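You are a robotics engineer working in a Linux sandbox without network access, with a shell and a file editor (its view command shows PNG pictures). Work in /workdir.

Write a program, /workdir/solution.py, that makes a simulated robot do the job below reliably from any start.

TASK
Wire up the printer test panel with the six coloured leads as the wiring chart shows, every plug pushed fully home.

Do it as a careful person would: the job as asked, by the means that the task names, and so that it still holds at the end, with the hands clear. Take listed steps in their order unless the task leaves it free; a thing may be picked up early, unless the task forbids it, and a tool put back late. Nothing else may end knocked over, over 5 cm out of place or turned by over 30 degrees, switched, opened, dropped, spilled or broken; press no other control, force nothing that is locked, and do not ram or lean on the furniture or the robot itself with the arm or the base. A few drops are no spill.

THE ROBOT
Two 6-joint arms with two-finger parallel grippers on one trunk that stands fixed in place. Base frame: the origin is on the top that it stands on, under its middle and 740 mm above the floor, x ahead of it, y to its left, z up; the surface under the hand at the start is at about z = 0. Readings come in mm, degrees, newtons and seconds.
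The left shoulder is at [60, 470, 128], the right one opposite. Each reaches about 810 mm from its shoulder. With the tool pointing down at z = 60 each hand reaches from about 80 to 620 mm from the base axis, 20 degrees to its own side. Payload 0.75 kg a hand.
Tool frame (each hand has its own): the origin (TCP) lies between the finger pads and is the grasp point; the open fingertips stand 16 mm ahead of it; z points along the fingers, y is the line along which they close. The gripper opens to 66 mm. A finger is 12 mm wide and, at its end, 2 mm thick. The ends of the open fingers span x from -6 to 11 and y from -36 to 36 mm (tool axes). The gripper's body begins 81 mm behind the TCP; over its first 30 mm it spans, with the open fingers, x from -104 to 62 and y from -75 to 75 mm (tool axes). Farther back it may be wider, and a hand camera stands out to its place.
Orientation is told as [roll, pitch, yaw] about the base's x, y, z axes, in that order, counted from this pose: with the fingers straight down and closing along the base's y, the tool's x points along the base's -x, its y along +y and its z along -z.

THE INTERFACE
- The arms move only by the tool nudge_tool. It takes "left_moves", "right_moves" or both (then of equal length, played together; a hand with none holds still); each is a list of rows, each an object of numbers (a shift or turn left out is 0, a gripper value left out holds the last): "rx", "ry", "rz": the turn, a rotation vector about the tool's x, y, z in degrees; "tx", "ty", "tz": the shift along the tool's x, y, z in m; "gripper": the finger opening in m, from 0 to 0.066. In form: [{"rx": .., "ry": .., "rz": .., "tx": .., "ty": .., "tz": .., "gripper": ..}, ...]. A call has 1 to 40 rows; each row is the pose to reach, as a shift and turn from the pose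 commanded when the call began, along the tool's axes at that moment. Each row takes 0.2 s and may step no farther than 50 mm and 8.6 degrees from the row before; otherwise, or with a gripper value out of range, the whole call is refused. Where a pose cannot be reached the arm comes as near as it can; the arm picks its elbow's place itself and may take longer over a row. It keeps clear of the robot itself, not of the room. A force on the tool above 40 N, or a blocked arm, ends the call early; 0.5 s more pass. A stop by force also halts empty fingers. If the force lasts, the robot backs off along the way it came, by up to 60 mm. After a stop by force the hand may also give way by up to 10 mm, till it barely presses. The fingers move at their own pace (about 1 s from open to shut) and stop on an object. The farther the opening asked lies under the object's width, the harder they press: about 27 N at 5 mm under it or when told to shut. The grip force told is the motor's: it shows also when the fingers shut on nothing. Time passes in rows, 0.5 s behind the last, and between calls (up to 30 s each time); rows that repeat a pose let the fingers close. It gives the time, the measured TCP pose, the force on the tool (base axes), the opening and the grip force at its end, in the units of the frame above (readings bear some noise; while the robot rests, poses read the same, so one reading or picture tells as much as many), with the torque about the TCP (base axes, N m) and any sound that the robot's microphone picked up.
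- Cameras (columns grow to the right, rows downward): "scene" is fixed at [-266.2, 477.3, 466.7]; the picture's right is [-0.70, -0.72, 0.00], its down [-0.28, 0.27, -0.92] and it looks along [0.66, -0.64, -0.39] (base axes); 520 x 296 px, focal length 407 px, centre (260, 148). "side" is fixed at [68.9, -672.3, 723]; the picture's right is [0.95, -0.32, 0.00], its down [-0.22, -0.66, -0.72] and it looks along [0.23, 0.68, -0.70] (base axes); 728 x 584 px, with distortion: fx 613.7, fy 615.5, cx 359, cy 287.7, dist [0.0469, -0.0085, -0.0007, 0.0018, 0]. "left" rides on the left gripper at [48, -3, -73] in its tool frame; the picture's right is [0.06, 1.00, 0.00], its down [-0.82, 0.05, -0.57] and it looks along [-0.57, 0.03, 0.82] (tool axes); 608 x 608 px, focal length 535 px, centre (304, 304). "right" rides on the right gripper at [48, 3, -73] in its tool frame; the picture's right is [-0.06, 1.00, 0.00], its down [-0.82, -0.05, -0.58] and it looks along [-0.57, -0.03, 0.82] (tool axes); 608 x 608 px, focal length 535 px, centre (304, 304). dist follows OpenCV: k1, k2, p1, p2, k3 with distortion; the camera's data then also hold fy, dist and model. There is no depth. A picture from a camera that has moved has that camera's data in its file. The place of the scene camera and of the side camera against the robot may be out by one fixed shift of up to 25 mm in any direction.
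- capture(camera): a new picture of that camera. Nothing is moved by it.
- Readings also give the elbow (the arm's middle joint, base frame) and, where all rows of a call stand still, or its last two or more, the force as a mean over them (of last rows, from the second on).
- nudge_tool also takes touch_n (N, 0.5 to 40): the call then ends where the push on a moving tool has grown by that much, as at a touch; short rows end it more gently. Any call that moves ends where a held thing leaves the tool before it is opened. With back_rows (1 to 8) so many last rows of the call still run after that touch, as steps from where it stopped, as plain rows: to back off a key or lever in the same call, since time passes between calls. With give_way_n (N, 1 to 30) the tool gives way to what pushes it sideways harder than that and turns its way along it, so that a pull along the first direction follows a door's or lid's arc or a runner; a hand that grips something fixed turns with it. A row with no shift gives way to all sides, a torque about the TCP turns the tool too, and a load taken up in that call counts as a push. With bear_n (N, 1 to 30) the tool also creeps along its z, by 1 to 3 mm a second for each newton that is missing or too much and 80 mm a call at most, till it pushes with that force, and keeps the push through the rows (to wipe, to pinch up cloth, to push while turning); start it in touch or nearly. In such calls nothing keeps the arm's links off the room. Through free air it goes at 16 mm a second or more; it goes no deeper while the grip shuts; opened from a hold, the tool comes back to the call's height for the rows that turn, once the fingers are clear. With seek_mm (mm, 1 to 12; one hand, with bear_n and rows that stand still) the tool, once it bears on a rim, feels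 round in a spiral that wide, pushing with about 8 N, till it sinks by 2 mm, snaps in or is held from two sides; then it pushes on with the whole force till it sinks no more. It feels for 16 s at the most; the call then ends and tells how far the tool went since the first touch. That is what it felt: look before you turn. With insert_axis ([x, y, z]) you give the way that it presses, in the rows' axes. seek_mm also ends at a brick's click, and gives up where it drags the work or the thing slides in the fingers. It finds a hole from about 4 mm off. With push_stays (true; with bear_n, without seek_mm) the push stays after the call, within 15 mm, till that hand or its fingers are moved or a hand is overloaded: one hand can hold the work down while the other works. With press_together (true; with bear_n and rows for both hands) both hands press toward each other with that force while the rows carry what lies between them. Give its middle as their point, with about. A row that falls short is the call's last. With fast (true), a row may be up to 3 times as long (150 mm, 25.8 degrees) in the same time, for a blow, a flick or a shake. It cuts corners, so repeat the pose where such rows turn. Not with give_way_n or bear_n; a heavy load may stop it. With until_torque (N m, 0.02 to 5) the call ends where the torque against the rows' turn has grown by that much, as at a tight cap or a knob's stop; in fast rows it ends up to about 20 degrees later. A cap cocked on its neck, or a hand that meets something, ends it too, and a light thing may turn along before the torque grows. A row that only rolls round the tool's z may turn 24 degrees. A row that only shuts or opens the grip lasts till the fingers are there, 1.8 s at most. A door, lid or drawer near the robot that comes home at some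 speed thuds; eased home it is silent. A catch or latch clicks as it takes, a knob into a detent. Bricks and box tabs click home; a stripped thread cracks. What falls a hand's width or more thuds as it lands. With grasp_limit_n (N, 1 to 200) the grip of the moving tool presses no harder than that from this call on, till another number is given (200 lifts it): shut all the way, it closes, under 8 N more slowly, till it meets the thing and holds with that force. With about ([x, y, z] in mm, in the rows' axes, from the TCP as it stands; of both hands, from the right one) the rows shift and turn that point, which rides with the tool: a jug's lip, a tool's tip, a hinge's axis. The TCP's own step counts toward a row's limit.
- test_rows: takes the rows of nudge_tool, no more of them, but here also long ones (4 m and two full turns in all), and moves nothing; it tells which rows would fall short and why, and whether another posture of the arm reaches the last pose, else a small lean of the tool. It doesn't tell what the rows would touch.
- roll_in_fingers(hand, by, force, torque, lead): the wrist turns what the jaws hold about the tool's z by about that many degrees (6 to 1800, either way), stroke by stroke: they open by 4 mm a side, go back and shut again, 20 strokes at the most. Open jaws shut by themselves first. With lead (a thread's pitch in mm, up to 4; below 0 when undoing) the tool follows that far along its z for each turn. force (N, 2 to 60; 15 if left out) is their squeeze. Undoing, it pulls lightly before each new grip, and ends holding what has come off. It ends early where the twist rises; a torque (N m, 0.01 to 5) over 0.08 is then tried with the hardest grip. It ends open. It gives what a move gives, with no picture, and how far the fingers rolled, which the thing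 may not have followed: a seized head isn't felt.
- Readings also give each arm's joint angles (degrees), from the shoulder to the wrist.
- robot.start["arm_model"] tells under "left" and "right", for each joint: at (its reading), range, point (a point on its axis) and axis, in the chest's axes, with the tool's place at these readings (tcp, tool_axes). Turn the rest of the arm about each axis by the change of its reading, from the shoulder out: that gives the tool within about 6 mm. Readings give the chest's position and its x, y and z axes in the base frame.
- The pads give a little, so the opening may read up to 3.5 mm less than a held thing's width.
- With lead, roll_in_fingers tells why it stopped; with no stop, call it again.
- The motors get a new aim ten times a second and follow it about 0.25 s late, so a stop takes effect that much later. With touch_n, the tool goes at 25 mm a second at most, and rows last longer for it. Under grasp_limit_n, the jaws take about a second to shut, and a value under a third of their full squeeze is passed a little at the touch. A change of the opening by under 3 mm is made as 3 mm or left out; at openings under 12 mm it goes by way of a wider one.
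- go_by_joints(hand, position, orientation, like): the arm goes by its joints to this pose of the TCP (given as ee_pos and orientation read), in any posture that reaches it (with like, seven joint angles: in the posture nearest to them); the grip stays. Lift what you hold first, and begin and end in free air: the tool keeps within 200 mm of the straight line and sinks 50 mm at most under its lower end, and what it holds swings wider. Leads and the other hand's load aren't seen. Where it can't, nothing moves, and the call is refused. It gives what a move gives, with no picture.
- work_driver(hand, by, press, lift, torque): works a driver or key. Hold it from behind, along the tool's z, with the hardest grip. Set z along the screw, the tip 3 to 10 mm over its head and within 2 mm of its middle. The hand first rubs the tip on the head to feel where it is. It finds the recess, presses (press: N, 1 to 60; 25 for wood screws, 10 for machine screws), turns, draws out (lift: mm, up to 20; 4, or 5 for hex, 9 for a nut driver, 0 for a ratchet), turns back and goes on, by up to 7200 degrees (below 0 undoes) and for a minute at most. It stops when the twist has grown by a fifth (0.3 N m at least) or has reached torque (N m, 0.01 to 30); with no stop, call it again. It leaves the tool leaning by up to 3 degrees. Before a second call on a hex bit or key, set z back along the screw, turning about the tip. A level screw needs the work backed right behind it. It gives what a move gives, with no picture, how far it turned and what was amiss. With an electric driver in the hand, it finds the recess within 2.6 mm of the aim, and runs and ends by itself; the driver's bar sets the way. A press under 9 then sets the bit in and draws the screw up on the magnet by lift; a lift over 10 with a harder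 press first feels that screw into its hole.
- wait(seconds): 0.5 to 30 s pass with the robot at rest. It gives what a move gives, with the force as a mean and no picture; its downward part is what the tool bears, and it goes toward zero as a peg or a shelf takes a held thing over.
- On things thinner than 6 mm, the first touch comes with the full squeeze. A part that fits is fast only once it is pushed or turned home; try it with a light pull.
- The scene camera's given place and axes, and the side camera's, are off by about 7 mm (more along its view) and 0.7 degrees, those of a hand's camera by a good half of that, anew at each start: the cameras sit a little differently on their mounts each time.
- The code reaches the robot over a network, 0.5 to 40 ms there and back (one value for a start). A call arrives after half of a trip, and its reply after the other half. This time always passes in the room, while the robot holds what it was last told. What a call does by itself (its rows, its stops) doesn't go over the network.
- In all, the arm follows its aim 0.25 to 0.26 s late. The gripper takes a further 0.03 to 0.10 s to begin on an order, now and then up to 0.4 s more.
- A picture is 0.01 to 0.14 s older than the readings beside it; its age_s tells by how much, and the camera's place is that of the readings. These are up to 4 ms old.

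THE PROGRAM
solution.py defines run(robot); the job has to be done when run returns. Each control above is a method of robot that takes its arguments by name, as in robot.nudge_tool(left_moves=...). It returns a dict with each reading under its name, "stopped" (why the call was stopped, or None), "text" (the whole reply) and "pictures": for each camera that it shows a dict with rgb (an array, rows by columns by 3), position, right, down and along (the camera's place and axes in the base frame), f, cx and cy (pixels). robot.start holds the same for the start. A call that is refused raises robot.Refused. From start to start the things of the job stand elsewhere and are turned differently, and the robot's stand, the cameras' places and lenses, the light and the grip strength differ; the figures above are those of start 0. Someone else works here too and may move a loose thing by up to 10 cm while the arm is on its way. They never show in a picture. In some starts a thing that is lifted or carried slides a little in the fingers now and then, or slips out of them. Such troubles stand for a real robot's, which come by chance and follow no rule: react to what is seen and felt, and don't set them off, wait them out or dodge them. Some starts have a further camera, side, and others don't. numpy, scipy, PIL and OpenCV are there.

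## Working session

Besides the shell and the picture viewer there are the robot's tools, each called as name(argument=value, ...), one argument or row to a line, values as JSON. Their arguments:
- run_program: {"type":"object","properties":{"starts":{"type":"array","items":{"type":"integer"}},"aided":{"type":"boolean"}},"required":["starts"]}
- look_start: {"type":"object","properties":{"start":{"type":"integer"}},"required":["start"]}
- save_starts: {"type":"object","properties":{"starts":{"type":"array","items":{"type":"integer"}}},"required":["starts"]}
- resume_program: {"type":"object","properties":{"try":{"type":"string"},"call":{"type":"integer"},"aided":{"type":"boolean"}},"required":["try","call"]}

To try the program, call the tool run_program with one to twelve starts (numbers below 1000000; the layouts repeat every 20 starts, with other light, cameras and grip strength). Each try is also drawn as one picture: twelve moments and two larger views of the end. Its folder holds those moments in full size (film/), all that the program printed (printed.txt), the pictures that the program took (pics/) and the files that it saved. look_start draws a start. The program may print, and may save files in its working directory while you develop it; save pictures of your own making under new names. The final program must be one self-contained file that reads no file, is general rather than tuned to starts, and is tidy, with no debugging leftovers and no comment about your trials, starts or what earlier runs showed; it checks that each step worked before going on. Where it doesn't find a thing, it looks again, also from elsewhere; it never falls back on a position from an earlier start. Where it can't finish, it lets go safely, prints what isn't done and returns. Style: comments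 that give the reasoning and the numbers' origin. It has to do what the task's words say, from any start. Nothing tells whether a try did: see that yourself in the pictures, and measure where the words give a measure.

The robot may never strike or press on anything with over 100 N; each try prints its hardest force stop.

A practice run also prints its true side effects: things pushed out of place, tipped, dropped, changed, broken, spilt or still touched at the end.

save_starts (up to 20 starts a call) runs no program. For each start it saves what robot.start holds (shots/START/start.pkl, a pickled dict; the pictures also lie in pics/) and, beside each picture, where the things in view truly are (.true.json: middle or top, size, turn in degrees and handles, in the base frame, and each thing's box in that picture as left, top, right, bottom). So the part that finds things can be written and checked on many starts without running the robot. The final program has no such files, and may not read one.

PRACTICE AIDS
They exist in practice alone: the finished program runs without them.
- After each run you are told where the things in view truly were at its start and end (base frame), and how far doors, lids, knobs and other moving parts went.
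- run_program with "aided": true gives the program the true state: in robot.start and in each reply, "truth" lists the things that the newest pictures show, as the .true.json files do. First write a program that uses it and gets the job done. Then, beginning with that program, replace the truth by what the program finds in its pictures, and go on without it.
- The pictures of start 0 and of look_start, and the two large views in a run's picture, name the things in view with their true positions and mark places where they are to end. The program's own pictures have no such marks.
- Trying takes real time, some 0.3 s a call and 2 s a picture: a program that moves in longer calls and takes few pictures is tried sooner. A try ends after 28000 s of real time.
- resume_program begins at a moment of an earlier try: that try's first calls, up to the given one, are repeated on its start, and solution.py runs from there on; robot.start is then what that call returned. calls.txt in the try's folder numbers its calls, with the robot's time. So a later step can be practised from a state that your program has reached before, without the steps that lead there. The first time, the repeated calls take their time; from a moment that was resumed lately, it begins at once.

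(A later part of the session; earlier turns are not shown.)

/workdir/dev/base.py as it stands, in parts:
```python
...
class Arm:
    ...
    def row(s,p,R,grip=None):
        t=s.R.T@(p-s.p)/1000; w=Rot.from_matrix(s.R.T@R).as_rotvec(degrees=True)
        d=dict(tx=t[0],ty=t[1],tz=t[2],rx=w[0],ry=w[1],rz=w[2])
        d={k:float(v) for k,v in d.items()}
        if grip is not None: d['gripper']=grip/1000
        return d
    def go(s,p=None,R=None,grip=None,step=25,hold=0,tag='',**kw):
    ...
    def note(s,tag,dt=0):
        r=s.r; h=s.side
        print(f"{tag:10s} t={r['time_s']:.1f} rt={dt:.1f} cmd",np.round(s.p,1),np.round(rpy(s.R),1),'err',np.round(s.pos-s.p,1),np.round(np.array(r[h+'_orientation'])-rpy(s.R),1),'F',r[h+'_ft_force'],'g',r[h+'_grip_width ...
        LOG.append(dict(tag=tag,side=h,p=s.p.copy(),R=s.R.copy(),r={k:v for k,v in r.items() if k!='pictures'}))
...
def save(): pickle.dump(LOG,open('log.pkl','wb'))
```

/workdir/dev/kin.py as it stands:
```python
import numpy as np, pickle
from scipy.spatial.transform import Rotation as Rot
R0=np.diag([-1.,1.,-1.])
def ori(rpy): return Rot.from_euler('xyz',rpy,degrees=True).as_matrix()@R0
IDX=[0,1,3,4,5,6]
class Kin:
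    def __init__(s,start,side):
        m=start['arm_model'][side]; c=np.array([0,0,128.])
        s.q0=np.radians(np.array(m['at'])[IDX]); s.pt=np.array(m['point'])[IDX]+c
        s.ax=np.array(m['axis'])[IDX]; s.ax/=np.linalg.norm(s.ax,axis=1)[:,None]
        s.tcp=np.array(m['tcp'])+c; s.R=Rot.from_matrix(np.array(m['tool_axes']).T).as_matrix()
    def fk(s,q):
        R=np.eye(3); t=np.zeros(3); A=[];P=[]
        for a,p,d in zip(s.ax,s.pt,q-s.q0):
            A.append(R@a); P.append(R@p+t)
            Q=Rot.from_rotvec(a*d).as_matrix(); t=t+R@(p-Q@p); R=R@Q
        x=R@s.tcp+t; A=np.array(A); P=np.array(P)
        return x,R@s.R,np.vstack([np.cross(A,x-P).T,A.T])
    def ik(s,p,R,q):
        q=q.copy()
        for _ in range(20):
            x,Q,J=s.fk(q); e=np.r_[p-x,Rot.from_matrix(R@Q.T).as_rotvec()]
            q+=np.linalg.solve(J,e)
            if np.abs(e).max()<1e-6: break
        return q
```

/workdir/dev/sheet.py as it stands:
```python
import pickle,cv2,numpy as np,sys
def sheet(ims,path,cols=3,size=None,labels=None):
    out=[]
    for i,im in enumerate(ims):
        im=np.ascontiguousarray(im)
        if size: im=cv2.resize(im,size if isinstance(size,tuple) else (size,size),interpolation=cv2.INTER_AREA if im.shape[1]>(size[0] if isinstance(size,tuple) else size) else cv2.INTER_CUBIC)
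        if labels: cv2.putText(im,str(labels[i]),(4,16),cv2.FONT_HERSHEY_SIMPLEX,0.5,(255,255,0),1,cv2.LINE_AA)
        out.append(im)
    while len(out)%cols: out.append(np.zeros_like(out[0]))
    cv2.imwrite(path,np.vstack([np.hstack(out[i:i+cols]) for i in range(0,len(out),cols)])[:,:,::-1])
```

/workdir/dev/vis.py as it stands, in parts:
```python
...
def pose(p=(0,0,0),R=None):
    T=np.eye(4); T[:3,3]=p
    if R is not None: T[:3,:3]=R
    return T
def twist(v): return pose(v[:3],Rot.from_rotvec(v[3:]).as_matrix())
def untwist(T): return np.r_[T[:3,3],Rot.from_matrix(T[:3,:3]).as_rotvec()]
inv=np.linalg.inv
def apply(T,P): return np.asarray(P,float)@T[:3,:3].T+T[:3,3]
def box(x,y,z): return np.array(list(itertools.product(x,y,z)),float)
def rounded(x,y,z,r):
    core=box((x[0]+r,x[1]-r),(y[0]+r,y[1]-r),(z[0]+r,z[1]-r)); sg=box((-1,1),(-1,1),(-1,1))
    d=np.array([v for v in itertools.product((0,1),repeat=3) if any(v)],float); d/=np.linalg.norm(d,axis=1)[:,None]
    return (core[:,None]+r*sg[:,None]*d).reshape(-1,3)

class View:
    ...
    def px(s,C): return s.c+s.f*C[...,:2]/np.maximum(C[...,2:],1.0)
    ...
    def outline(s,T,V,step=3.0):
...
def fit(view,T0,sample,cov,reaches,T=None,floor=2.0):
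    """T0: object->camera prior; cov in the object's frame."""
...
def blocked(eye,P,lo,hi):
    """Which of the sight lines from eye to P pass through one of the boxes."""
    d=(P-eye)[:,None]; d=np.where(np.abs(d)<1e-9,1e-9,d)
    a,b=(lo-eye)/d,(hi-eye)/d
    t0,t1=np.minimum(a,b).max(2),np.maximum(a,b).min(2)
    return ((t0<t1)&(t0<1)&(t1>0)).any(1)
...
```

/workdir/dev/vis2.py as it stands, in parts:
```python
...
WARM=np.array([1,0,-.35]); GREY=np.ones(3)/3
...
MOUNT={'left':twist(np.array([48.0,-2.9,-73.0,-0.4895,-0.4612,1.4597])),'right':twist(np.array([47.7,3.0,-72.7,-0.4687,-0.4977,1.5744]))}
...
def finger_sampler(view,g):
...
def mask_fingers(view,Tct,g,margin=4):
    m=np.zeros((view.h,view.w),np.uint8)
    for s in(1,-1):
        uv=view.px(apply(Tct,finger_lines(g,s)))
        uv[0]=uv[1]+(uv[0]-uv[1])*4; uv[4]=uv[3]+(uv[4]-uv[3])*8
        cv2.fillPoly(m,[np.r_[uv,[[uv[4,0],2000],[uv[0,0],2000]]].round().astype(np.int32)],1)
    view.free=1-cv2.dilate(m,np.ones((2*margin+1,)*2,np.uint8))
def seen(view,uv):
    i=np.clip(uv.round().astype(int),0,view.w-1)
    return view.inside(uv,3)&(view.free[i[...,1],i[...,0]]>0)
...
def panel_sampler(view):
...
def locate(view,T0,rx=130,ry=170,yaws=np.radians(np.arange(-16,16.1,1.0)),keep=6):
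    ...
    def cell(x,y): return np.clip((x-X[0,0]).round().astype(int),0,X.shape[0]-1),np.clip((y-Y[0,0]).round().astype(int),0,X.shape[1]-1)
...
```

```bash
cd /workdir && sed -i 's/^        print(f"{tag:10s}/        if VERB: print(f"{tag:10s}/; s/^        print(.   capture/        if VERB: print('"'"'   capture/; s/^LOG=\[\]/LOG=[]; VERB=False/' dev/base.py && cat > solution.py <<'EOF'
import sys; sys.path.insert(0,'/workdir/dev')
from base import *
from kin import Kin, IDX
def run(robot):
    np.set_printoptions(precision=2,suppress=True,linewidth=200,sign=' ')
    L=Arm(robot,'left'); Rr=Arm(robot,'right')
    Rr.go([280,-330,230],ori([0,0,0]),tag='park')
    A=L; k=Kin(robot.start,'left'); rng=np.random.default_rng(0)
    H=np.radians([.35,.9,.6,.3,.2,.35])
    def play(qs,tag):
        rows=[A.row(*k.fk(q)[:2]) for q in qs]
        A.r=robot.nudge_tool(left_moves=rows); A.p,A.R=k.fk(qs[-1])[:2]; A.note(tag)
    for y in (255,-30):
        A.go([350,y,120],ori([0,-25,0])); A.go([350,y,85],ori([0,-25,0]))
        p0,R_=A.p.copy(),A.R.copy()
        q0=k.ik(p0,R_,np.radians(np.array(A.r['left_joint angles'])[IDX]))
        d=np.linalg.solve(k.fk(q0)[2],[1,0,0,0,0,0]); print('dq/dx',np.degrees(d))
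        for mode in ('fast','slow','dither','step'):
            E=[];Q=[]
            for i in range(9):
                p=p0+rng.uniform(-2,2,3); q=k.ik(p,R_,q0); b=-d*6-np.sign(d)*(2*H+np.radians(.3))
                if mode=='fast': qs=[q+b,q+b,q+b/2,q]
                if mode=='slow': qs=[q+b,q+b]+[q+b*a for a in (.5,.4,.3,.22,.15,.1,.05,0)]
                if mode=='step': qs=[q+b,q+b,q+b,q]
                if mode=='dither': qs=[q+H*np.sign(d)*a for a in (-2.2,-2.2,1.8,1.8,-1.5,-1.5,1.25,1.25,-1,-1,.8,.8,-.6,-.6,.4,.4,0)]
                play(qs,mode); E.append(A.pos-p); Q.append(np.degrees(q-k.ik(A.pos,A.rot,q)))
            a=A.pos; A.r=robot.wait(seconds=3)
            print(y,mode,'mean',np.mean(E,0),'std',np.std(E,0),'q',np.mean(Q,0),np.std(Q,0),'creep',A.pos-a)
    save()
EOF
```

```text
(no output)
```

run_program(
  starts=[4],
)

```text
start 4: the program ran to its end; ended at 202 s after 85 calls; force stops 0; side effects: none; picture: runs/004_start4/film.png
truly, at the start (base frame, mm): red lead middle [266.0, 107.0, 15.0]; red lead plug middle [351.0, 135.0, 17.0], turned -90.0 degrees; red lead plug middle [351.0, 77.0, 17.0], turned -90.0 degrees; green lead middle [266.0, -18.0, 15.0]; green lead plug middle [351.0, 11.0, 17.0], turned -90.0 degrees; green lead plug middle [350.0, -47.0, 17.0], turned -90.0 degrees; blue lead middle [265.0, 230.0, 15.0]; blue lead plug middle [351.0, 259.0, 17.0], turned -90.0 degrees; blue lead plug middle [351.0, 201.0, 17.0], turned -90.0 degrees; yellow lead middle [266.0, -390.0, 15.0]; yellow lead plug middle [350.0, -361.0, 17.0], turned -90.0 degrees; yellow lead plug middle [350.0, -419.0, 17.0], turned -90.0 degrees; white lead middle [266.0, -142.0, 15.0]; white lead plug middle [350.0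, -113.0, 17.0], turned -90.0 degrees; white lead plug middle [350.0, -171.0, 17.0], turned -90.0 degrees; orange lead middle [266.0, -266.0, 15.0]
truly, at the end (base frame, mm): red lead middle [266.0, 107.0, 15.0]; red lead plug middle [351.0, 135.0, 17.0], turned -90.0 degrees; red lead plug middle [351.0, 77.0, 17.0], turned -90.0 degrees; green lead middle [266.0, -18.0, 15.0]; green lead plug middle [351.0, 11.0, 17.0], turned -90.0 degrees; green lead plug middle [350.0, -47.0, 17.0], turned -90.0 degrees; blue lead middle [265.0, 230.0, 15.0]; blue lead plug middle [351.0, 259.0, 17.0], turned -90.0 degrees; blue lead plug middle [351.0, 201.0, 17.0], turned -90.0 degrees; yellow lead middle [266.0, -390.0, 15.0]; yellow lead plug middle [350.0, -361.0, 17.0], turned -90.0 degrees; yellow lead plug middle [350.0, -419.0, 17.0], turned -90.0 degrees; white lead middle [266.0, -142.0, 15.0]; white lead plug middle [350.0, -113.0, 17.0], turned -90.0 degrees; white lead plug middle [350.0, -171.0, 17.0], turned -90.0 degrees; orange lead middle [266.0, -266.0, 15.0]
dq/dx [-0.14  0.12 -0.14  0.05 -0.03 -0.17]
255 fast mean [-4.75  1.52 -0.54] std [ 0.53  0.93  0.83] q [-0.34  0.76 -0.99 -0.04  0.21 -0.41] [ 0.16  0.23  0.17  0.22  0.2   0.39] creep [ 0.7 -0.6  0.8]
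255 slow mean [-4.41  0.98 -0.79] std [ 0.69  0.26  0.67] q [-0.4   0.63 -0.92  0.12  0.27 -0.44] [ 0.11  0.13  0.16  0.18  0.2   0.27] creep [ 1.2 -1.8  0.2]
255 dither mean [-0.91  0.01 -0.4 ] std [ 0.65  1.13  1.09] q [-0.02  0.12 -0.22 -0.13  0.21 -0.17] [ 0.12  0.09  0.16  0.17  0.14  0.24] creep [ 0.1 -0.1  0.2]
255 step mean [-4.6   1.83 -0.09] std [ 0.5   0.58  0.47] q [-0.27  0.83 -0.97 -0.1   0.15 -0.19] [ 0.12  0.11  0.09  0.15  0.17  0.19] creep [ 1.  -0.7  0.3]
dq/dx [-0.1   0.1  -0.18  0.02  0.03 -0.13]
-30 fast mean [-2.88  1.51 -0.04] std [ 1.    0.83  0.83] q [-0.32  0.54 -1.05  0.38  0.23 -0.44] [ 0.1   0.29  0.52  0.09  0.31  0.17] creep [ 0.4 -0.4 -0.1]
-30 slow mean [-3.59  0.11  1.12] std [ 0.69  0.5   0.68] q [-0.4   0.42 -0.59  0.24 -0.   -0.17] [ 0.1   0.11  0.17  0.14  0.19  0.15] creep [ 0.4 -0.3  0.2]
-30 dither mean [-0.8   0.69 -4.77] std [ 0.62  0.84  1.57] q [-0.11 -0.47 -0.05  0.17 -0.16 -0.09] [ 0.06  0.21  0.35  0.09  0.25  0.14] creep [ 0.1 -0.1  0.7]
-30 step mean [-2.49  1.3   1.31] std [ 1.12  0.58  0.91] q [-0.28  0.52 -0.76  0.33  0.01 -0.38] [ 0.1   0.24  0.37  0.11  0.22  0.14] creep [ 0.3 -0.3  0. ]
```

```bash
cd /workdir && cat > tmp/t3.py <<'EOF'
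import sys,time; sys.path.insert(0,'dev')
from vis2 import *
from kin import *
np.set_printoptions(precision=3,suppress=True,linewidth=200,sign=' ')
for s in(0,4):
    A=pickle.load(open(f'runs/003_start{s}/log.pkl','rb'))
    for h in('left','right'):
        a=np.array([untwist(inv(pose(e['last'][h+'_ee_pos'],ori(e['last'][h+'_orientation'])))@View(e['pic']).read@inv(MOUNT[h]))*[1,1,1,57,57,57] for e in A if 'pic' in e and e['side']==h])
        print(s,h,a.mean(0),a.std(0)); 
    print(a[:5])
for s in range(6):
    r=pickle.load(open(f'shots/{s}/start.pkl','rb'))
    for h in('left','right'): print(s,h,untwist(inv(pose(r[h+'_ee_pos'],ori(r[h+'_orientation'])))@View(r['pictures'][h]).read@inv(MOUNT[h]))*[1,1,1,57,57,57])
EOF
python3 tmp/t3.py
```

```text
0 left [ 0.498  0.115 -0.105 -0.009  0.02  -0.013] [ 0.166  0.276  0.165  0.035  0.026  0.027]
0 right [-0.623  0.479  0.423 -0.018  0.017 -0.008] [ 0.243  0.323  0.199  0.032  0.028  0.024]
[[-0.617  0.378  0.461  0.011 -0.015 -0.005]
 [-0.486  0.314  0.567 -0.034 -0.012 -0.009]
 [-0.425  0.348  0.453  0.01   0.015  0.035]
 [-0.396  0.392  0.634  0.003  0.053  0.007]
 [-0.593  0.68   0.658 -0.056  0.019 -0.04 ]]
4 left [ 0.159 -0.217 -0.153  0.013 -0.013  0.015] [ 0.159  0.229  0.15   0.036  0.033  0.032]
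4 right [-0.155  0.499  0.011  0.009  0.003  0.025] [ 0.256  0.164  0.193  0.031  0.028  0.026]
[[-0.05   0.578 -0.044  0.04  -0.039  0.005]
 [ 0.055  0.864  0.31  -0.041  0.024 -0.021]
 [-0.012  0.51  -0.05   0.003  0.019  0.061]
 [-0.033  0.246  0.049  0.074  0.015  0.038]
 [-0.273  0.712  0.161  0.026 -0.037  0.057]]
0 left [ 0.232  0.02   0.226 -0.008  0.026  0.016]
0 right [-0.91   0.488  0.091  0.04   0.004 -0.039]
1 left [ 0.294  0.451  0.235  0.045  0.053 -0.047]
1 right [-0.699 -0.684 -0.235  0.061  0.08  -0.023]
2 left [-0.337 -0.814  0.202 -0.025 -0.096 -0.015]
2 right [ 0.598  0.543 -0.236  0.043 -0.022  0.005]
3 left [-0.84  -0.085  0.525 -0.028  0.055  0.084]
3 right [ 0.84  -0.474  0.046 -0.031  0.062  0.054]
4 left [ 0.341 -0.456  0.326  0.027  0.039  0.082]
4 right [-0.256  0.467  0.159 -0.01  -0.04   0.06 ]
5 left [-0.049 -0.339  0.199 -0.074 -0.028 -0.039]
5 right [-1.236  0.848  2.6   -0.024  0.038  0.015]
```

```bash
cd /workdir && cat > dev/plug.py <<'EOF'
from vis2 import *
CHANNEL=dict(red=(1,-.5,-.5),green=(-.5,1,-.5),blue=(-.7,-.1,.8),yellow=(.5,.5,-1),orange=(.9,0,-.9),white=(0,.3,.7))
HUES=dict(red=(0,13),orange=(24,12),yellow=(48,12),green=(135,35),blue=(218,22))
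BODY=rounded((-9.95,9.95),(-8,8),(-5,5),.75)
def nose(c):
    w=3.45 if c in('white','orange') else 5.5
    return np.r_[box((10,16.1),(-w,w),(-2.85,2.85)),box((17.35,),(1.2-w,w-1.2),(-1.65,1.65))]
def plug_sampler(view,c,with_nose=True,mask=True):
    def f(T):
        eye=inv(T)[:3,3]
        P,N,_=view.outline(T,BODY); ok=~blocked(eye,P,np.array([[-40,-2.8,-2.8]]),np.array([[-10,2.8,2.8]]))&~blocked(eye,P,np.array([[10.,-6,-3.3]]),np.array([[18,6,3.3]]))
        o=[(P[ok],N[ok],np.tile(CHANNEL[c],(ok.sum(),1)),np.zeros(ok.sum()))]
        if with_nose:
            P,N,_=view.outline(T,nose(c)); ok=~blocked(eye,P,BODY.min(0)[None]-.5,BODY.max(0)[None]+.5)
            o.append((P[ok],N[ok],np.tile(WARM,(ok.sum(),1)),np.ones(ok.sum())))
        P,N,W,tag=[np.concatenate(x) for x in zip(*o)]
        ok=seen(view,view.px(apply(T,P))) if mask else np.ones(len(P),bool)
        return P[ok],N[ok],W[ok],tag[ok]
    return f
def colour_masks(view,Tcp):
    g=np.stack(np.meshgrid(np.arange(-220,-10,4.),np.arange(-360,360,4.),[0.]),-1).reshape(-1,3)
    C=apply(Tcp,g); uv=view.px(C); ok=seen(view,uv)&(C[:,2]>30)
    mat=np.median(view.at(view.rgb,uv[ok]),0) if ok.sum()>20 else np.array([80.,92,102])
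    rgb=view.rgb*(np.array([80,92,102])/mat).astype(np.float32)
    hsv=cv2.cvtColor(rgb/255,cv2.COLOR_RGB2HSV); H,S,V=hsv[...,0],hsv[...,1],hsv[...,2]*255
    M={c:(np.abs((H-h+180)%360-180)<d)&(S>(.38 if c=='green' else .5))&(V>55) for c,(h,d) in HUES.items()}
    M['white']=(S<.3)&(V>142)&(rgb[...,0]>125)
    return {c:(m&(view.free>0)).astype(np.float32) for c,m in M.items()}
def ring(x,y,z): return np.array(list(itertools.product(x,y,z)),float)
def find_plugs(view,Tcp,c,M):
    s=.75; x0,y0=-330,-430
    K=np.array([[view.f,0,view.c[0]],[0,view.f,view.c[1]],[0,0,1]])
    H=K@np.c_[Tcp[:3,1]*s,Tcp[:3,0]*s,apply(Tcp,(x0,y0,6))]
    top=cv2.warpPerspective(M[c],H,(int(860/s),int(325/s)),flags=cv2.INTER_LINEAR|cv2.WARP_INVERSE_MAP)>.5
    d=cv2.GaussianBlur(cv2.distanceTransform(top.astype(np.uint8),cv2.DIST_L2,5)*s,(0,0),2)
    out=[]
    for _ in range(6):
        i,j=np.unravel_index(d.argmax(),d.shape)
        if d[i,j]<3.6: break
        cv2.circle(d,(int(j),int(i)),int(14/s),0,-1); p=np.array([x0+i*s,y0+j*s,5])
        if apply(Tcp,p)[2]<40: continue
        best=[]
        for edge in(0,1):
            for a in np.radians(np.arange(0,360,10)):
                T=Tcp@pose(p+[0,0,3*edge],Rot.from_euler('xz',[edge*np.pi/2,a]).as_matrix())
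                P,N,_=view.outline(T,box((-10,10),(-8,8),(-5,5)),4); uv=view.px(apply(T,P)); k=view.f/T[2,3]
                if len(P)<8: continue
                sh=np.array([view.px(T[:3,3]+Tcp[:3,:3]@(u,v,0))-view.px(T[:3,3]) for u in(-4,-2,0,2,4) for v in(-4,-2,0,2,4)])[:,None]
                at=lambda m,q: view.at(m,q+sh).mean(1)
                e=at(M[c],uv-1.3*k*N)-at(M[c],uv+1.3*k*N)
                e=e+.25*at(M['white'],view.px(apply(T,ring((14.5,16),(-2.5,0,2.5),(1,)))))+.2*at(M[c],view.px(apply(T,ring((-16,-20,-24),(0,),(0,)))))
                if c=='white': e=e-.25*at(M[c],view.px(apply(T,ring((22,25),(0,),(0,)))))
                n=e.argmax(); T=T.copy(); T[:3,3]+=Tcp[:3,:3]@(2*(n//5)-4,2*(n%5)-4,0); best.append((e[n]-.05*edge,edge,T))
        best.sort(key=lambda b:-b[0])
        if not best: continue
        sc,edge,T=best[0]; k=view.f/T[2,3]
        f=fit(view,T,plug_sampler(view,c),np.diag(np.array([3,3,3,.1,.1,.2] if not edge else [3,3,3,.1,.2,.1])**2*[1,.1 if edge else 1,1 if edge else .1,1,1,1]),(2.5*k,1.5*k,3,2.5),floor=2)
        if f: f.update(sc=sc,edge=edge,pose=inv(Tcp)@f['T']); out.append(f)
    return out
EOF
cat > tmp/t4.py <<'EOF'
import sys,time,json; sys.path.insert(0,'dev')
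from plug import *
from sheet import *
from kin import ori
np.set_printoptions(precision=1,suppress=True,linewidth=200)
for s in range(20):
    r=pickle.load(open(f'shots/{s}/start.pkl','rb'))
    for h in('left','right'):
        v=View(r['pictures'][h]); mask_fingers(v,inv(MOUNT[h]),66,15)
        F=locate(v,inv(v.read)@pose([400,-40,12]))
        if not F or F[0]['score']<40: print(s,h,'no panel'); continue
        T=F[0]['T']; M=colour_masks(v,T); t=time.time(); o=''
        for c in CHANNEL:
            for f in find_plugs(v,T,c,M):
                p=f['pose']; e=Rot.from_matrix(p[:3,:3]).as_euler('xyz',degrees=True)
                y=(2.5-['blue','red','green','white','orange','yellow'].index(c))*124
                ok=abs(abs(p[1,3]-y)-29)<3 and abs(p[0,3]+62)<6 and abs(e[2])<6 and abs(e[0])<30
                o+=f' {c[0]}' if ok else f" [{c} {p[:3,3]} {e} {f['sc']:.2f} {f['share']:.2f} {f['n']}]"
        print(s,h[0],round(F[0]['score']),round(F[1]['score']) if len(F)>1 else '',untwist(v.read@T)[:2],'%.1f'%(time.time()-t),o)
EOF
python3 tmp/t4.py
```

```text
0 l 213 149 [401.4 -70.9] 0.3  r r g b b
0 r 218 91 [387.7 -63.8] 0.3  g y o o w w
1 l 181 124 [419.4 -70.1] 0.3  r r g g b b
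1 r 192 99 [410.7 -83.8] 0.3  g o o w w
2 l 276 88 [388.  -80.1] 0.2  r r g b
2 r 170 100 [377.1 -85.1] 0.3  g o o w w
3 l 212 101 [412.  -65.9] 0.3  r r g g b [blue [-63.1 338.3   5.1] [ 0.5  0.5 15. ] 0.60 0.52 11]
3 r 271 84 [398.6 -70.7] 0.2  y o o w
4 l 140 140 [415.4 -86.1] 0.3  r r g b b
4 r 163 69 [399.6 -77.8] 0.3  g y o o w w
5 l 160 105 [405.5  -2. ] 0.3  r r g g b b
5 r 195 159 [419.   19.5] 0.3  g g [orange [ -62.6 -212.2    8.2] [99.4 -0.1  0.7] 0.66 0.84 16] w w
6 l 140 140 [408.1 -90.7] 0.3  r r g b b
6 r 155 58 [406.6 -77.4] 0.3  g o o w w
7 left no panel
7 r 313 159 [399.1  11.1] 0.2  g o o w w
8 left no panel
8 r 187 95 [406.8 -70.1] 0.3  g o o w w
9 l 149 103 [422.  -62.6] 0.2  r r g g b
9 r 179 99 [423.6 -78.7] 0.3  g o o w w
10 l 148 94 [437.7 -79.8] 0.3  r r g g b b
10 r 163 76 [426.4 -88.3] 0.3  g y o o w w
11 l 217 87 [390.   22.8] 0.2  r r g b b
11 r 310 143 [365.9  29.9] 0.0 
12 l 156 89 [401.3 -80.3] 0.3  r r g g b b
12 r 166 70 [402.6 -68. ] 0.3  g o o w w
13 l 199 124 [416.9 -68.7] 0.3  r r g g b b
13 r 196 88 [395.3 -65.2] 0.3  g o o w w
14 l 200 145 [403.  -60.7] 0.3  r r g b [blue [-62.9 336.5   8. ] [89.8 -7.7 -3.7] 0.79 0.72 26]
14 r 176 76 [413.  -66.4] 0.3  g y o o w w
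15 l 192 101 [378.8  -1.6] 0.2  r r b b
15 r 192 166 [395.3  14. ] 0.3  g g o w w
16 l 182 119 [381.6 -27.3] 0.3  r r g b b
16 r 317 150 [379.8 -48.9] 0.3  g o o w w
17 l 250 106 [384.2  13.4] 0.2  r r b b
17 r 202 110 [415.3  19.8] 0.3  g g o o w w
18 l 247 136 [388.6 -89.4] 0.3  r r g b b
18 r 158 101 [389. -80.] 0.3  g o o w w
19 l 296 113 [368.3 -74.9] 0.1  b
19 r 351 170 [366.6 -96.3] 0.2  o w w
```

```bash
cd /workdir && df -h . | tail -1 && cat > dev/arm.py <<'EOF'
from plug import *
DOWN=np.diag([-1.,1.,-1.]); IDX=[0,1,3,4,5,6]
def ori(rpy): return Rot.from_euler('xyz',rpy,degrees=True).as_matrix()@DOWN
def rpy(R): return Rot.from_matrix(R@DOWN).as_euler('xyz',degrees=True)
def about(c):
    A=np.eye(6); A[:3,3:]=[[0,-c[2],c[1]],[c[2],0,-c[0]],[-c[1],c[0],0]]; return A
def spread(mm,deg): return np.diag(np.r_[np.broadcast_to(mm,3),np.radians(np.broadcast_to(deg,3))]**2)
def between(A,B,a):
    w=Rot.from_matrix(A[:3,:3].T@B[:3,:3]).as_rotvec()
    return pose(A[:3,3]+(B[:3,3]-A[:3,3])*a,A[:3,:3]@Rot.from_rotvec(w*a).as_matrix())
def apart(A,B):
    d=untwist(inv(A)@B); return np.linalg.norm(d[:3]),np.degrees(np.linalg.norm(d[3:]))
def show(T): return np.r_[T[:3,3],Rot.from_matrix(T[:3,:3]).as_euler('xyz',degrees=True)].round(1)
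class Chain:
    def __init__(s,m,chest):
        s.q0=np.radians(np.array(m['at'])[IDX]); s.pt=np.array(m['point'])[IDX]+chest
        s.ax=np.array(m['axis'])[IDX]; s.ax/=np.linalg.norm(s.ax,axis=1)[:,None]
        s.T=pose(np.array(m['tcp'])+chest,Rot.from_matrix(np.array(m['tool_axes']).T).as_matrix())
        s.lo,s.hi=np.radians(np.array(m['range'])[IDX]).T
    def fk(s,q):
        R=np.eye(3); t=np.zeros(3); A=[];P=[]
        for a,p,Q in zip(s.ax,s.pt,Rot.from_rotvec(s.ax*(q-s.q0)[:,None]).as_matrix()):
            A.append(R@a); P.append(R@p+t); t=t+R@(p-Q@p); R=R@Q
        T=pose(t,R)@s.T
        return T,np.vstack([np.cross(A,T[:3,3]-np.array(P)).T,np.transpose(A)])
    def ik(s,T,q):
        w=np.r_[1,1,1,200,200,200]
        for _ in range(40):
            N,J=s.fk(q); e=w*np.r_[T[:3,3]-N[:3,3],Rot.from_matrix(T[:3,:3]@N[:3,:3].T).as_rotvec()]
            if np.abs(e).max()<.01: break
            J=J*w[:,None]; d=np.linalg.solve(J.T@J+4*np.eye(6),J.T@e)
            q=np.clip(q+d*min(1,.35/np.abs(d).max()),s.lo,s.hi)
        return q,np.abs(e).max()
class Cell:
    def __init__(s,robot):
        s.robot=robot; s.reply=robot.start; s.panel=pose([400,-40,12])
        arm=np.r_[np.radians([2,1.5,1.5,3.5,2.5,3.5]),.5,.5,.8,np.radians([.3,.3,.3])]
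        s.cov=np.diag(np.r_[arm,arm,80,80,.7,np.radians([.1,.1,8])]**2)
        s.arms={h:Arm(s,h,i) for i,h in enumerate(('left','right'))}
    def forget_panel(s):
        for i,v in((24,80),(25,80),(29,.14)): s.cov[i,i]+=v**2
class Arm:
    def __init__(s,cell,side,i):
        s.cell=cell; s.side=side; s.sign=1-2*i; s.slots=np.r_[12*i:12*i+12,24:30]
        st=cell.reply; s.chain=Chain(st['arm_model'][side],np.array(st['chest position']))
        s.offset=np.zeros(6); s.lens=MOUNT[side].copy(); s.aim=s.read()
        s.drag=np.radians([[0,0,0,0,0,0],[.33,.65,.65,.2,.17,.3]]).T; s.drag_cov=np.tile(np.diag(np.radians([.4,.15])**2),(6,1,1))
        s.way=np.zeros(6)
    def value(s,k): return np.array(s.cell.reply[s.side+'_'+k],float)
    def read(s): return pose(s.value('ee_pos'),ori(s.value('orientation')))
    def q(s): return s.chain.ik(s.read(),np.radians(s.value('joint angles')[IDX]))[0]
    def tool(s,q=None): return inv(s.cell.panel)@s.chain.fk((s.q() if q is None else q)+s.offset)[0]
    def solve(s,T,q):
        q,miss=s.chain.ik(s.cell.panel@T,q+s.offset); return q-s.offset,miss
    def sag(s,q):
        J=s.chain.fk(q)[1]; far=max(0,abs(J[2,1])-380)/200
        return np.radians([0,-.6,.3,0,0,0])*far,np.radians([0,.2,0,0,0,0])*far
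    def send(s,aims,grip=None,**kw):
        path=[]; last=s.aim
        for T in aims:
            d,a=apart(last,T); n=int(max(d/47,a/8.3))+1
            path+=[between(last,T,(k+1)/n) for k in range(n)]; last=T
        for k in range(0,len(path),40):
            rows=[]
            for T in path[k:k+40]:
                d=untwist(inv(s.aim)@T); row=dict(zip(('tx','ty','tz','rx','ry','rz'),np.r_[d[:3]/1000,np.degrees(d[3:])].tolist()))
                if grip is not None: row['gripper']=grip/1000
                rows.append(row)
            s.cell.reply=s.cell.robot.nudge_tool(**{s.side+'_moves':rows},**kw); s.aim=path[k:k+40][-1]
            if s.cell.reply['stopped']:
                print('STOP',s.cell.reply['stopped']); s.aim=s.read(); return False
        return True
    def move(s,*stops,step=30,grip=None,hold=0,learn=True,ease=True,extra=0):
        q0=q=s.q(); last=s.tool(q); aims=[]; way=s.way; poses=[]
        for T in stops:
            d,a=apart(last,T); n=int(max(d/step,a/6.5))+1
            poses+=[between(last,T,(k+1)/n) for k in range(n)]; last=T
        if ease and n>1: poses[-1:]=[between(poses[-2],T,a) for a in(.55,.85,1)]
        mark=q
        for T in poses:
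            q,miss=s.solve(T,q); moved=np.abs(q-mark)>np.radians(.06)
            way=np.where(moved,np.sign(q-mark),way); mark=np.where(moved,q,mark); c,h=s.sag(q)
            aim=q+c+s.drag[:,0]+(s.drag[:,1]+h)*way+extra
            aims.append(s.chain.fk(aim)[0])
        ok=s.send(aims+aims[-1:]*hold,grip); s.way=way; s.goal=q; s.aim_q=aim
        if ok and learn:
            now=s.q(); far=np.abs(now-q0)
            for j in range(6):
                P=s.drag_cov[j]; P[0,0]+=min(np.radians(.3),.03*far[j]+np.radians(.04))**2
                if far[j]>np.radians(.15) or (q[j]-now[j])*way[j]>np.radians(.1):
                    H=np.array([1,way[j]]); K=P@H/(H@P@H+np.radians(.15)**2)
                    s.drag[j]+=K*(q[j]-now[j]); P-=np.outer(K,H@P)
        return ok
    def grip(s,w,rows=1): return s.send([s.aim]*rows,w)
    def view(s):
        v=View(s.cell.robot.capture(camera=s.side)['pictures'][s.side])
        mask_fingers(v,inv(s.lens),float(s.value('grip_width'))); return v
    def expect(s):
        q=s.q()
        def f(x): return inv(s.chain.fk(q+s.offset+x[:6])[0]@s.lens@twist(x[6:12]))@s.cell.panel@twist(x[12:])
        T=f(np.zeros(18)); H=np.zeros((6,30))
        H[:,s.slots]=np.array([untwist(inv(T)@f(x))/1e-4 for x in np.eye(18)*1e-4]).T
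        A=about(apply(inv(T),[0,0,120])); return T,H,A@spread(.9,.35)@A.T
    def learn(s,f):
        c=s.cell; prior=np.zeros(30); 
        for it in range(3):
            T,H,R=s.expect(); K=c.cov@H.T@inv(H@c.cov@H.T+R+f['cov'])
            x=K@(untwist(inv(T)@f['T'])+H@prior)-prior; prior+=x
            for a in c.arms.values():
                a.offset=a.offset+x[a.slots[:6]]; a.lens=a.lens@twist(x[a.slots[6:12]])
            c.panel=c.panel@twist(x[24:])
        c.cov=c.cov-K@H@c.cov
    def track(s,v):
        T,H,R=s.expect(); cov=H@s.cell.cov@H.T+R
        f=fit(v,T,panel_sampler(v),cov*4,(14,8,4,2.5))
        return f
    def calibrate_lens(s):
        best=None; T=inv(s.lens)
        for g in(66,24):
            s.grip(g,3); v=s.view(); w=float(s.value('grip_width')); fs=[]
            for d in itertools.product((-4,0,4),(-5,0,5),(-4,4)):
                f=fit(v,T,finger_sampler(v,w),spread(3,.3),(16,8,4,2.5),T=pose(d)@T,floor=1.5)
                if f: fs.append(f)
            f=max(fs,key=lambda f:f['n']); print('lens',g,f['share'],show(inv(f['T'])))
            if best is None: best=f
        s.lens=inv(best['T'])
EOF
cat > dev/rec.py <<'EOF'
import pickle,cv2,time,numpy as np
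def pack(r):
    r=dict(r); r['pictures']={c:{**p,'rgb':cv2.imencode('.png',np.asarray(p['rgb']),[cv2.IMWRITE_PNG_COMPRESSION,1])[1]} for c,p in (r.get('pictures') or {}).items()}; return r
def unpack(r):
    r=dict(r); r['pictures']={c:{**p,'rgb':cv2.imdecode(p['rgb'],1)} for c,p in r['pictures'].items()}; return r
class Rec:
    def __init__(s,robot):
        s.robot=robot; s.start=robot.start; s.Refused=robot.Refused; s.f=open('rec.pkl','wb'); s.n=0; pickle.dump(('start',{},pack(s.start)),s.f)
    def __getattr__(s,name):
        def call(**kw):
            r=getattr(s.robot,name)(**kw); s.n+=1
            pickle.dump((name,kw,pack(r if name=='capture' else {**r,'pictures':{}})),s.f); s.f.flush(); return r
        return call
def load(run):
    out=[]
    with open(f'/workdir/runs/{run}/rec.pkl','rb') as f:
        while True:
            try: out.append(pickle.load(f))
            except EOFError: return out
def pic(rec,i): return next(iter(unpack(rec[i][2])['pictures'].values()))
EOF
cat > dev/exp.py <<'EOF'
from arm import *
np.set_printoptions(precision=2,suppress=True,linewidth=200,sign=' ')
PITCH=25
HOLD=pose((0,0,0),ori([0,-PITCH,0]))@pose((-3.5,0,-16)); HOLD[:3,3]+=[-2,0,-.3]
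def setup(robot):
    c=Cell(robot)
    for a in c.arms.values(): a.send([pose([270,-40+a.sign*290,230],DOWN)])
    for a in c.arms.values():
        a.move(pose([-60,a.sign*60,210],ori([0,-35,0]))); a.calibrate_lens()
        for y,p in((110,10),(250,10)):
            a.move(pose([-140,a.sign*y,180],ori([0,p,0])),grip=66); v=a.view(); F=locate(v,a.expect()[0])
            print(a.side,[round(f['score']) for f in F]); a.learn(F[0]); print(show(c.panel),np.degrees(a.offset))
        a.move(pose([-140,a.sign*330,220],DOWN))
    return c
def pick(c,a,col,y):
    a.move(pose([-150,y,170],ori([0,12,0])),grip=66); v=a.view(); f=a.track(v); print('track',f['n'],f['share']); a.learn(f)
    P=min(find_plugs(v,f['T'],col,colour_masks(v,f['T'])),key=lambda p:abs(p['pose'][1,3]-y))['pose']; print('plug',show(P))
    def flat(P): return pose([P[0,3],P[1,3],5],Rot.from_euler('z',np.arctan2(P[1,0],P[0,0])).as_matrix())
    P=flat(P)
    a.move(pose([0,0,22])@P@HOLD,grip=34); v=a.view(); f=a.track(v)
    if f: print('track',f['n'],f['share'],show(inv(f['T']@inv(a.expect()[0])))); a.learn(f)
    T=inv(a.tool()@a.lens); g=fit(v,T@P,plug_sampler(v,col),spread([3,3,1],[2,2,6]),(16,8,4,2.5)); P=inv(T)@g['T']; print('close',show(P),g['share'])
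    Q=flat(P); Q[2,3]=P[2,3]
    for z in(7,0):
        a.move(pose([0,0,z])@Q@HOLD,step=6); print('down',show(inv(Q)@a.tool()@inv(HOLD)),a.value('ft_force'))
    a.view(); a.grip(0); print('grip',a.value('grip_width'),a.value('finger_force')); 
    held=inv(HOLD)
    held=in_hand(a,col,inv(a.tool())@Q)
    a.move(pose([0,0,40])@a.tool(),step=15)
    return in_hand(a,col,held)
def in_hand(a,col,held,v=None,tight=False):
    v=v or a.view(); g=fit(v,inv(a.lens)@held,plug_sampler(v,col,not tight,False),spread(.5,1.5) if tight else spread(2,6),(6,3,2.5) if tight else (16,8,4,2.5,2.5))
    held=a.lens@g['T']; print('   in hand',c_n(a),show(HOLD@held),g['n'],round(g['share'],2)); return held
def c_n(a): return a.cell.robot.n
EOF
cat > solution.py <<'EOF'
import sys; sys.path.insert(0,'/workdir/dev')
from exp import *
from rec import Rec
def run(robot):
    robot=Rec(robot); c=setup(robot); a=c.arms['right']
    held=pick(c,a,'white',-33); sy=-51; col='white'
    def at(x,dy=0,dz=0): return pose([x-17.3,sy+dy,SZ+dz])@inv(held)
    def look(tag):
        v=a.view(); f=a.track(v); h=in_hand(a,col,held,v,True); rel=pose([0,-sy,-SZ])@inv(f['T'])@inv(a.lens)@h@pose([17.3,0,0])
        print(tag,'rel',show(rel),'model',show(pose([0,-sy,-SZ])@a.tool()@h@pose([17.3,0,0]))[:3],f['n'],round(f['share'],2),'F',a.value('ft_force'),a.value('moment'),c.reply.get('sound')); return f,rel
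    a.move(at(-35,0,15),at(-30)); f,rel=look('30'); a.learn(f)
    a.move(at(-14),step=5); f,rel=look('14'); a.learn(f)
    fix=inv(f['T'])@inv(a.lens)@inv(a.tool())
    a.move(inv(fix)@at(-4),step=3); look('4')
    a.move(inv(fix)@at(3),step=2,learn=False); look('-3')
    for k in range(12):
        a.send([pose([3,0,0])@a.aim]); q=a.q(); J=a.chain.fk(q)[1]
        look(f'push{k}'); print('      dq',np.degrees(a.chain.ik(a.aim,q)[0]-q),'tau',J.T@np.r_[a.value('ft_force')/1000,a.value('moment')],c.reply['text'].split('\n')[-1][:80])
        if np.linalg.norm(a.value('ft_force'))>27: break
    a.send([a.read()]); look('relax'); a.grip(24); look('open'); a.move(pose([-10,0,40])@a.tool(),step=10); a.view()
EOF
```

```text
/dev/vda        252G  1.8G   80G   3% /
```

run_program(
  starts=[4],
)

```text
start 4: the program ran to its end; ended at 54 s after 61 calls; force stops 0; side effects: none; picture: runs/005_start4/film.png
truly, at the start (base frame, mm): red lead middle [266.0, 107.0, 15.0]; red lead plug middle [351.0, 135.0, 17.0], turned -90.0 degrees; red lead plug middle [351.0, 77.0, 17.0], turned -90.0 degrees; green lead middle [266.0, -18.0, 15.0]; green lead plug middle [351.0, 11.0, 17.0], turned -90.0 degrees; green lead plug middle [350.0, -47.0, 17.0], turned -90.0 degrees; blue lead middle [265.0, 230.0, 15.0]; blue lead plug middle [351.0, 259.0, 17.0], turned -90.0 degrees; blue lead plug middle [351.0, 201.0, 17.0], turned -90.0 degrees; yellow lead middle [266.0, -390.0, 15.0]; yellow lead plug middle [350.0, -361.0, 17.0], turned -90.0 degrees; yellow lead plug middle [350.0, -419.0, 17.0], turned -90.0 degrees; white lead middle [266.0, -142.0, 15.0]; white lead plug middle [350.0, -113.0, 17.0], turned -90.0 degrees; white lead plug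 middle [350.0, -171.0, 17.0], turned -90.0 degrees; orange lead middle [266.0, -266.0, 15.0]
truly, at the end (base frame, mm): red lead middle [266.0, 107.0, 15.0]; red lead plug middle [351.0, 135.0, 17.0], turned -90.0 degrees; red lead plug middle [351.0, 77.0, 17.0], turned -90.0 degrees; green lead middle [266.0, -18.0, 15.0]; green lead plug middle [351.0, 11.0, 17.0], turned -90.0 degrees; green lead plug middle [351.0, -47.0, 17.0], turned -90.0 degrees; blue lead middle [265.0, 230.0, 15.0]; blue lead plug middle [351.0, 259.0, 17.0], turned -90.0 degrees; blue lead plug middle [351.0, 201.0, 17.0], turned -90.0 degrees; yellow lead middle [266.0, -390.0, 15.0]; yellow lead plug middle [351.0, -361.0, 17.0], turned -90.0 degrees; yellow lead plug middle [350.0, -419.0, 17.0], turned -90.0 degrees; white lead middle [303.0, -140.0, 19.0]; white lead plug middle [403.0, -131.0, 32.0], turned -90.0 degrees; white lead plug middle [367.0, -183.0, 17.0], turned -96.0 degrees; orange lead middle [266.0, -266.0, 15.0]
 0.53 -0.57 -0.26 -0.72 -0.26] tau [ 0.27 -0.6   1.68  0.37  1.18  0.05] chest axes: [[1.0, 0.0, 0.0], [0.0, 1.0, 0.0], [0.0, 0.0, 1.0]]
   in hand 45 [-0.6 -0.3 -1.1 -0.7  0.5 -0.7] 78 0.7
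push1 rel [ 2.3  0.   1.1 -0.7 -0.2 -0.2] model [ 1.9 -0.1  1.5] 78 0.6 F [-8.6 -6.2  4.2] [-0.04  0.   -0.06] None
      dq [-0.85  0.79 -0.93 -0.46 -0.73 -0.24] tau [ 0.78 -1.14  2.15  0.56  1.59  0.04] chest axes: [[1.0, 0.0, 0.0001], [0.0, 1.0, 0.0], [-0.0001, 0.0, 1.0]]
   in hand 47 [-0.5 -0.3 -1.4 -0.5  3.3 -0.6] 95 0.85
push2 rel [ 3.4  0.1 -0.1 -0.6  2.9 -0.1] model [ 3.2  0.3  0.3] 85 0.6 F [-11.3  -7.9   5.4] [-0.03  0.05 -0.09] None
      dq [-1.03  0.83 -0.93 -0.65 -1.   -0.25] tau [ 1.1  -1.45  2.8   0.8   2.06  0.07] chest axes: [[1.0, 0.0, 0.0001], [0.0, 1.0, 0.0], [-0.0001, 0.0, 1.0]]
   in hand 49 [-0.5 -0.3 -1.4 -0.7  3.4 -0.8] 95 0.85
push3 rel [ 5.6 -0.  -0.3 -0.8  3.2 -0.1] model [ 5.7  0.1  0.1] 93 0.57 F [-11.9  -9.    6.7] [-0.13  0.02 -0.12] None
      dq [-1.08  0.79 -0.86 -0.7  -1.24 -0.17] tau [ 0.88 -1.91  2.88  0.68  2.37  0.05] chest axes: [[1.0, 0.0, 0.0001], [0.0, 1.0, 0.0], [-0.0001, 0.0, 1.0]]
   in hand 51 [-0.5 -0.3 -1.4 -0.6  3.2 -0.7] 95 0.85
push4 rel [ 7.3  0.  -0.4 -0.8  3.1 -0.2] model [ 7.1  0.1  0. ] 112 0.62 F [-15.9 -12.4  10.1] [-0.06 -0.04 -0.13] None
      dq [-1.2   0.85 -0.92 -0.88 -1.45 -0.15] tau [ 1.06 -3.2   3.47  0.81  3.1   0.09] chest axes: [[1.0, 0.0, 0.0001], [0.0, 1.0, -0.0001], [-0.0001, 0.0001, 1.0]]
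   in hand 53 [-0.7 -0.3 -1.1 -0.5  1.5 -1. ] 89 0.79
push5 rel [ 7.3 -0.  -0.3 -1.1  1.7 -0.3] model [ 7.1  0.1 -0.1] 106 0.6 F [-17.5 -14.   10.5] [-0.1   0.01 -0.08] None
      dq [-1.5   0.85 -1.01 -1.02 -1.86 -0.07] tau [ 1.12 -3.14  4.17  0.9   3.54  0.03] chest axes: [[1.0, 0.0, 0.0001], [0.0, 1.0, -0.0001], [-0.0001, 0.0001, 1.0]]
   in hand 55 [-0.7 -0.3 -1.  -0.4  0.7 -0.9] 90 0.8
push6 rel [ 7.4  0.  -0.3 -1.   1.2 -0.2] model [ 7.2  0.2  0. ] 103 0.59 F [-21.3 -15.8  11.6] [-0.13  0.06 -0.16] None
      dq [-1.76  1.03 -1.27 -1.12 -2.07 -0.26] tau [ 1.71 -3.31  5.13  1.29  4.17  0.09] chest axes: [[1.0, 0.0, 0.0002], [0.0, 1.0, -0.0001], [-0.0002, 0.0001, 1.0]]
   in hand 57 [-0.7 -0.2 -1.  -0.2  0.7 -0.6] 96 0.85
relax rel [ 7.4  0.1 -0.3 -0.9  1.2  0. ] model [ 7.2  0.1 -0. ] 103 0.59 F [-1.  -0.9  2.1] [-0.02  0.01 -0.04] None
   in hand 59 [-0.6  0.5 -0.8 -0.3  0.8 -0.6] 107 0.96
open rel [ 7.3  0.  -0.2 -1.1  1.4 -0. ] model [ 7.2 -0.1  0.3] 115 0.6 F [-0.2 -0.5  0.6] [-0.05  0.01 -0.01] None
```

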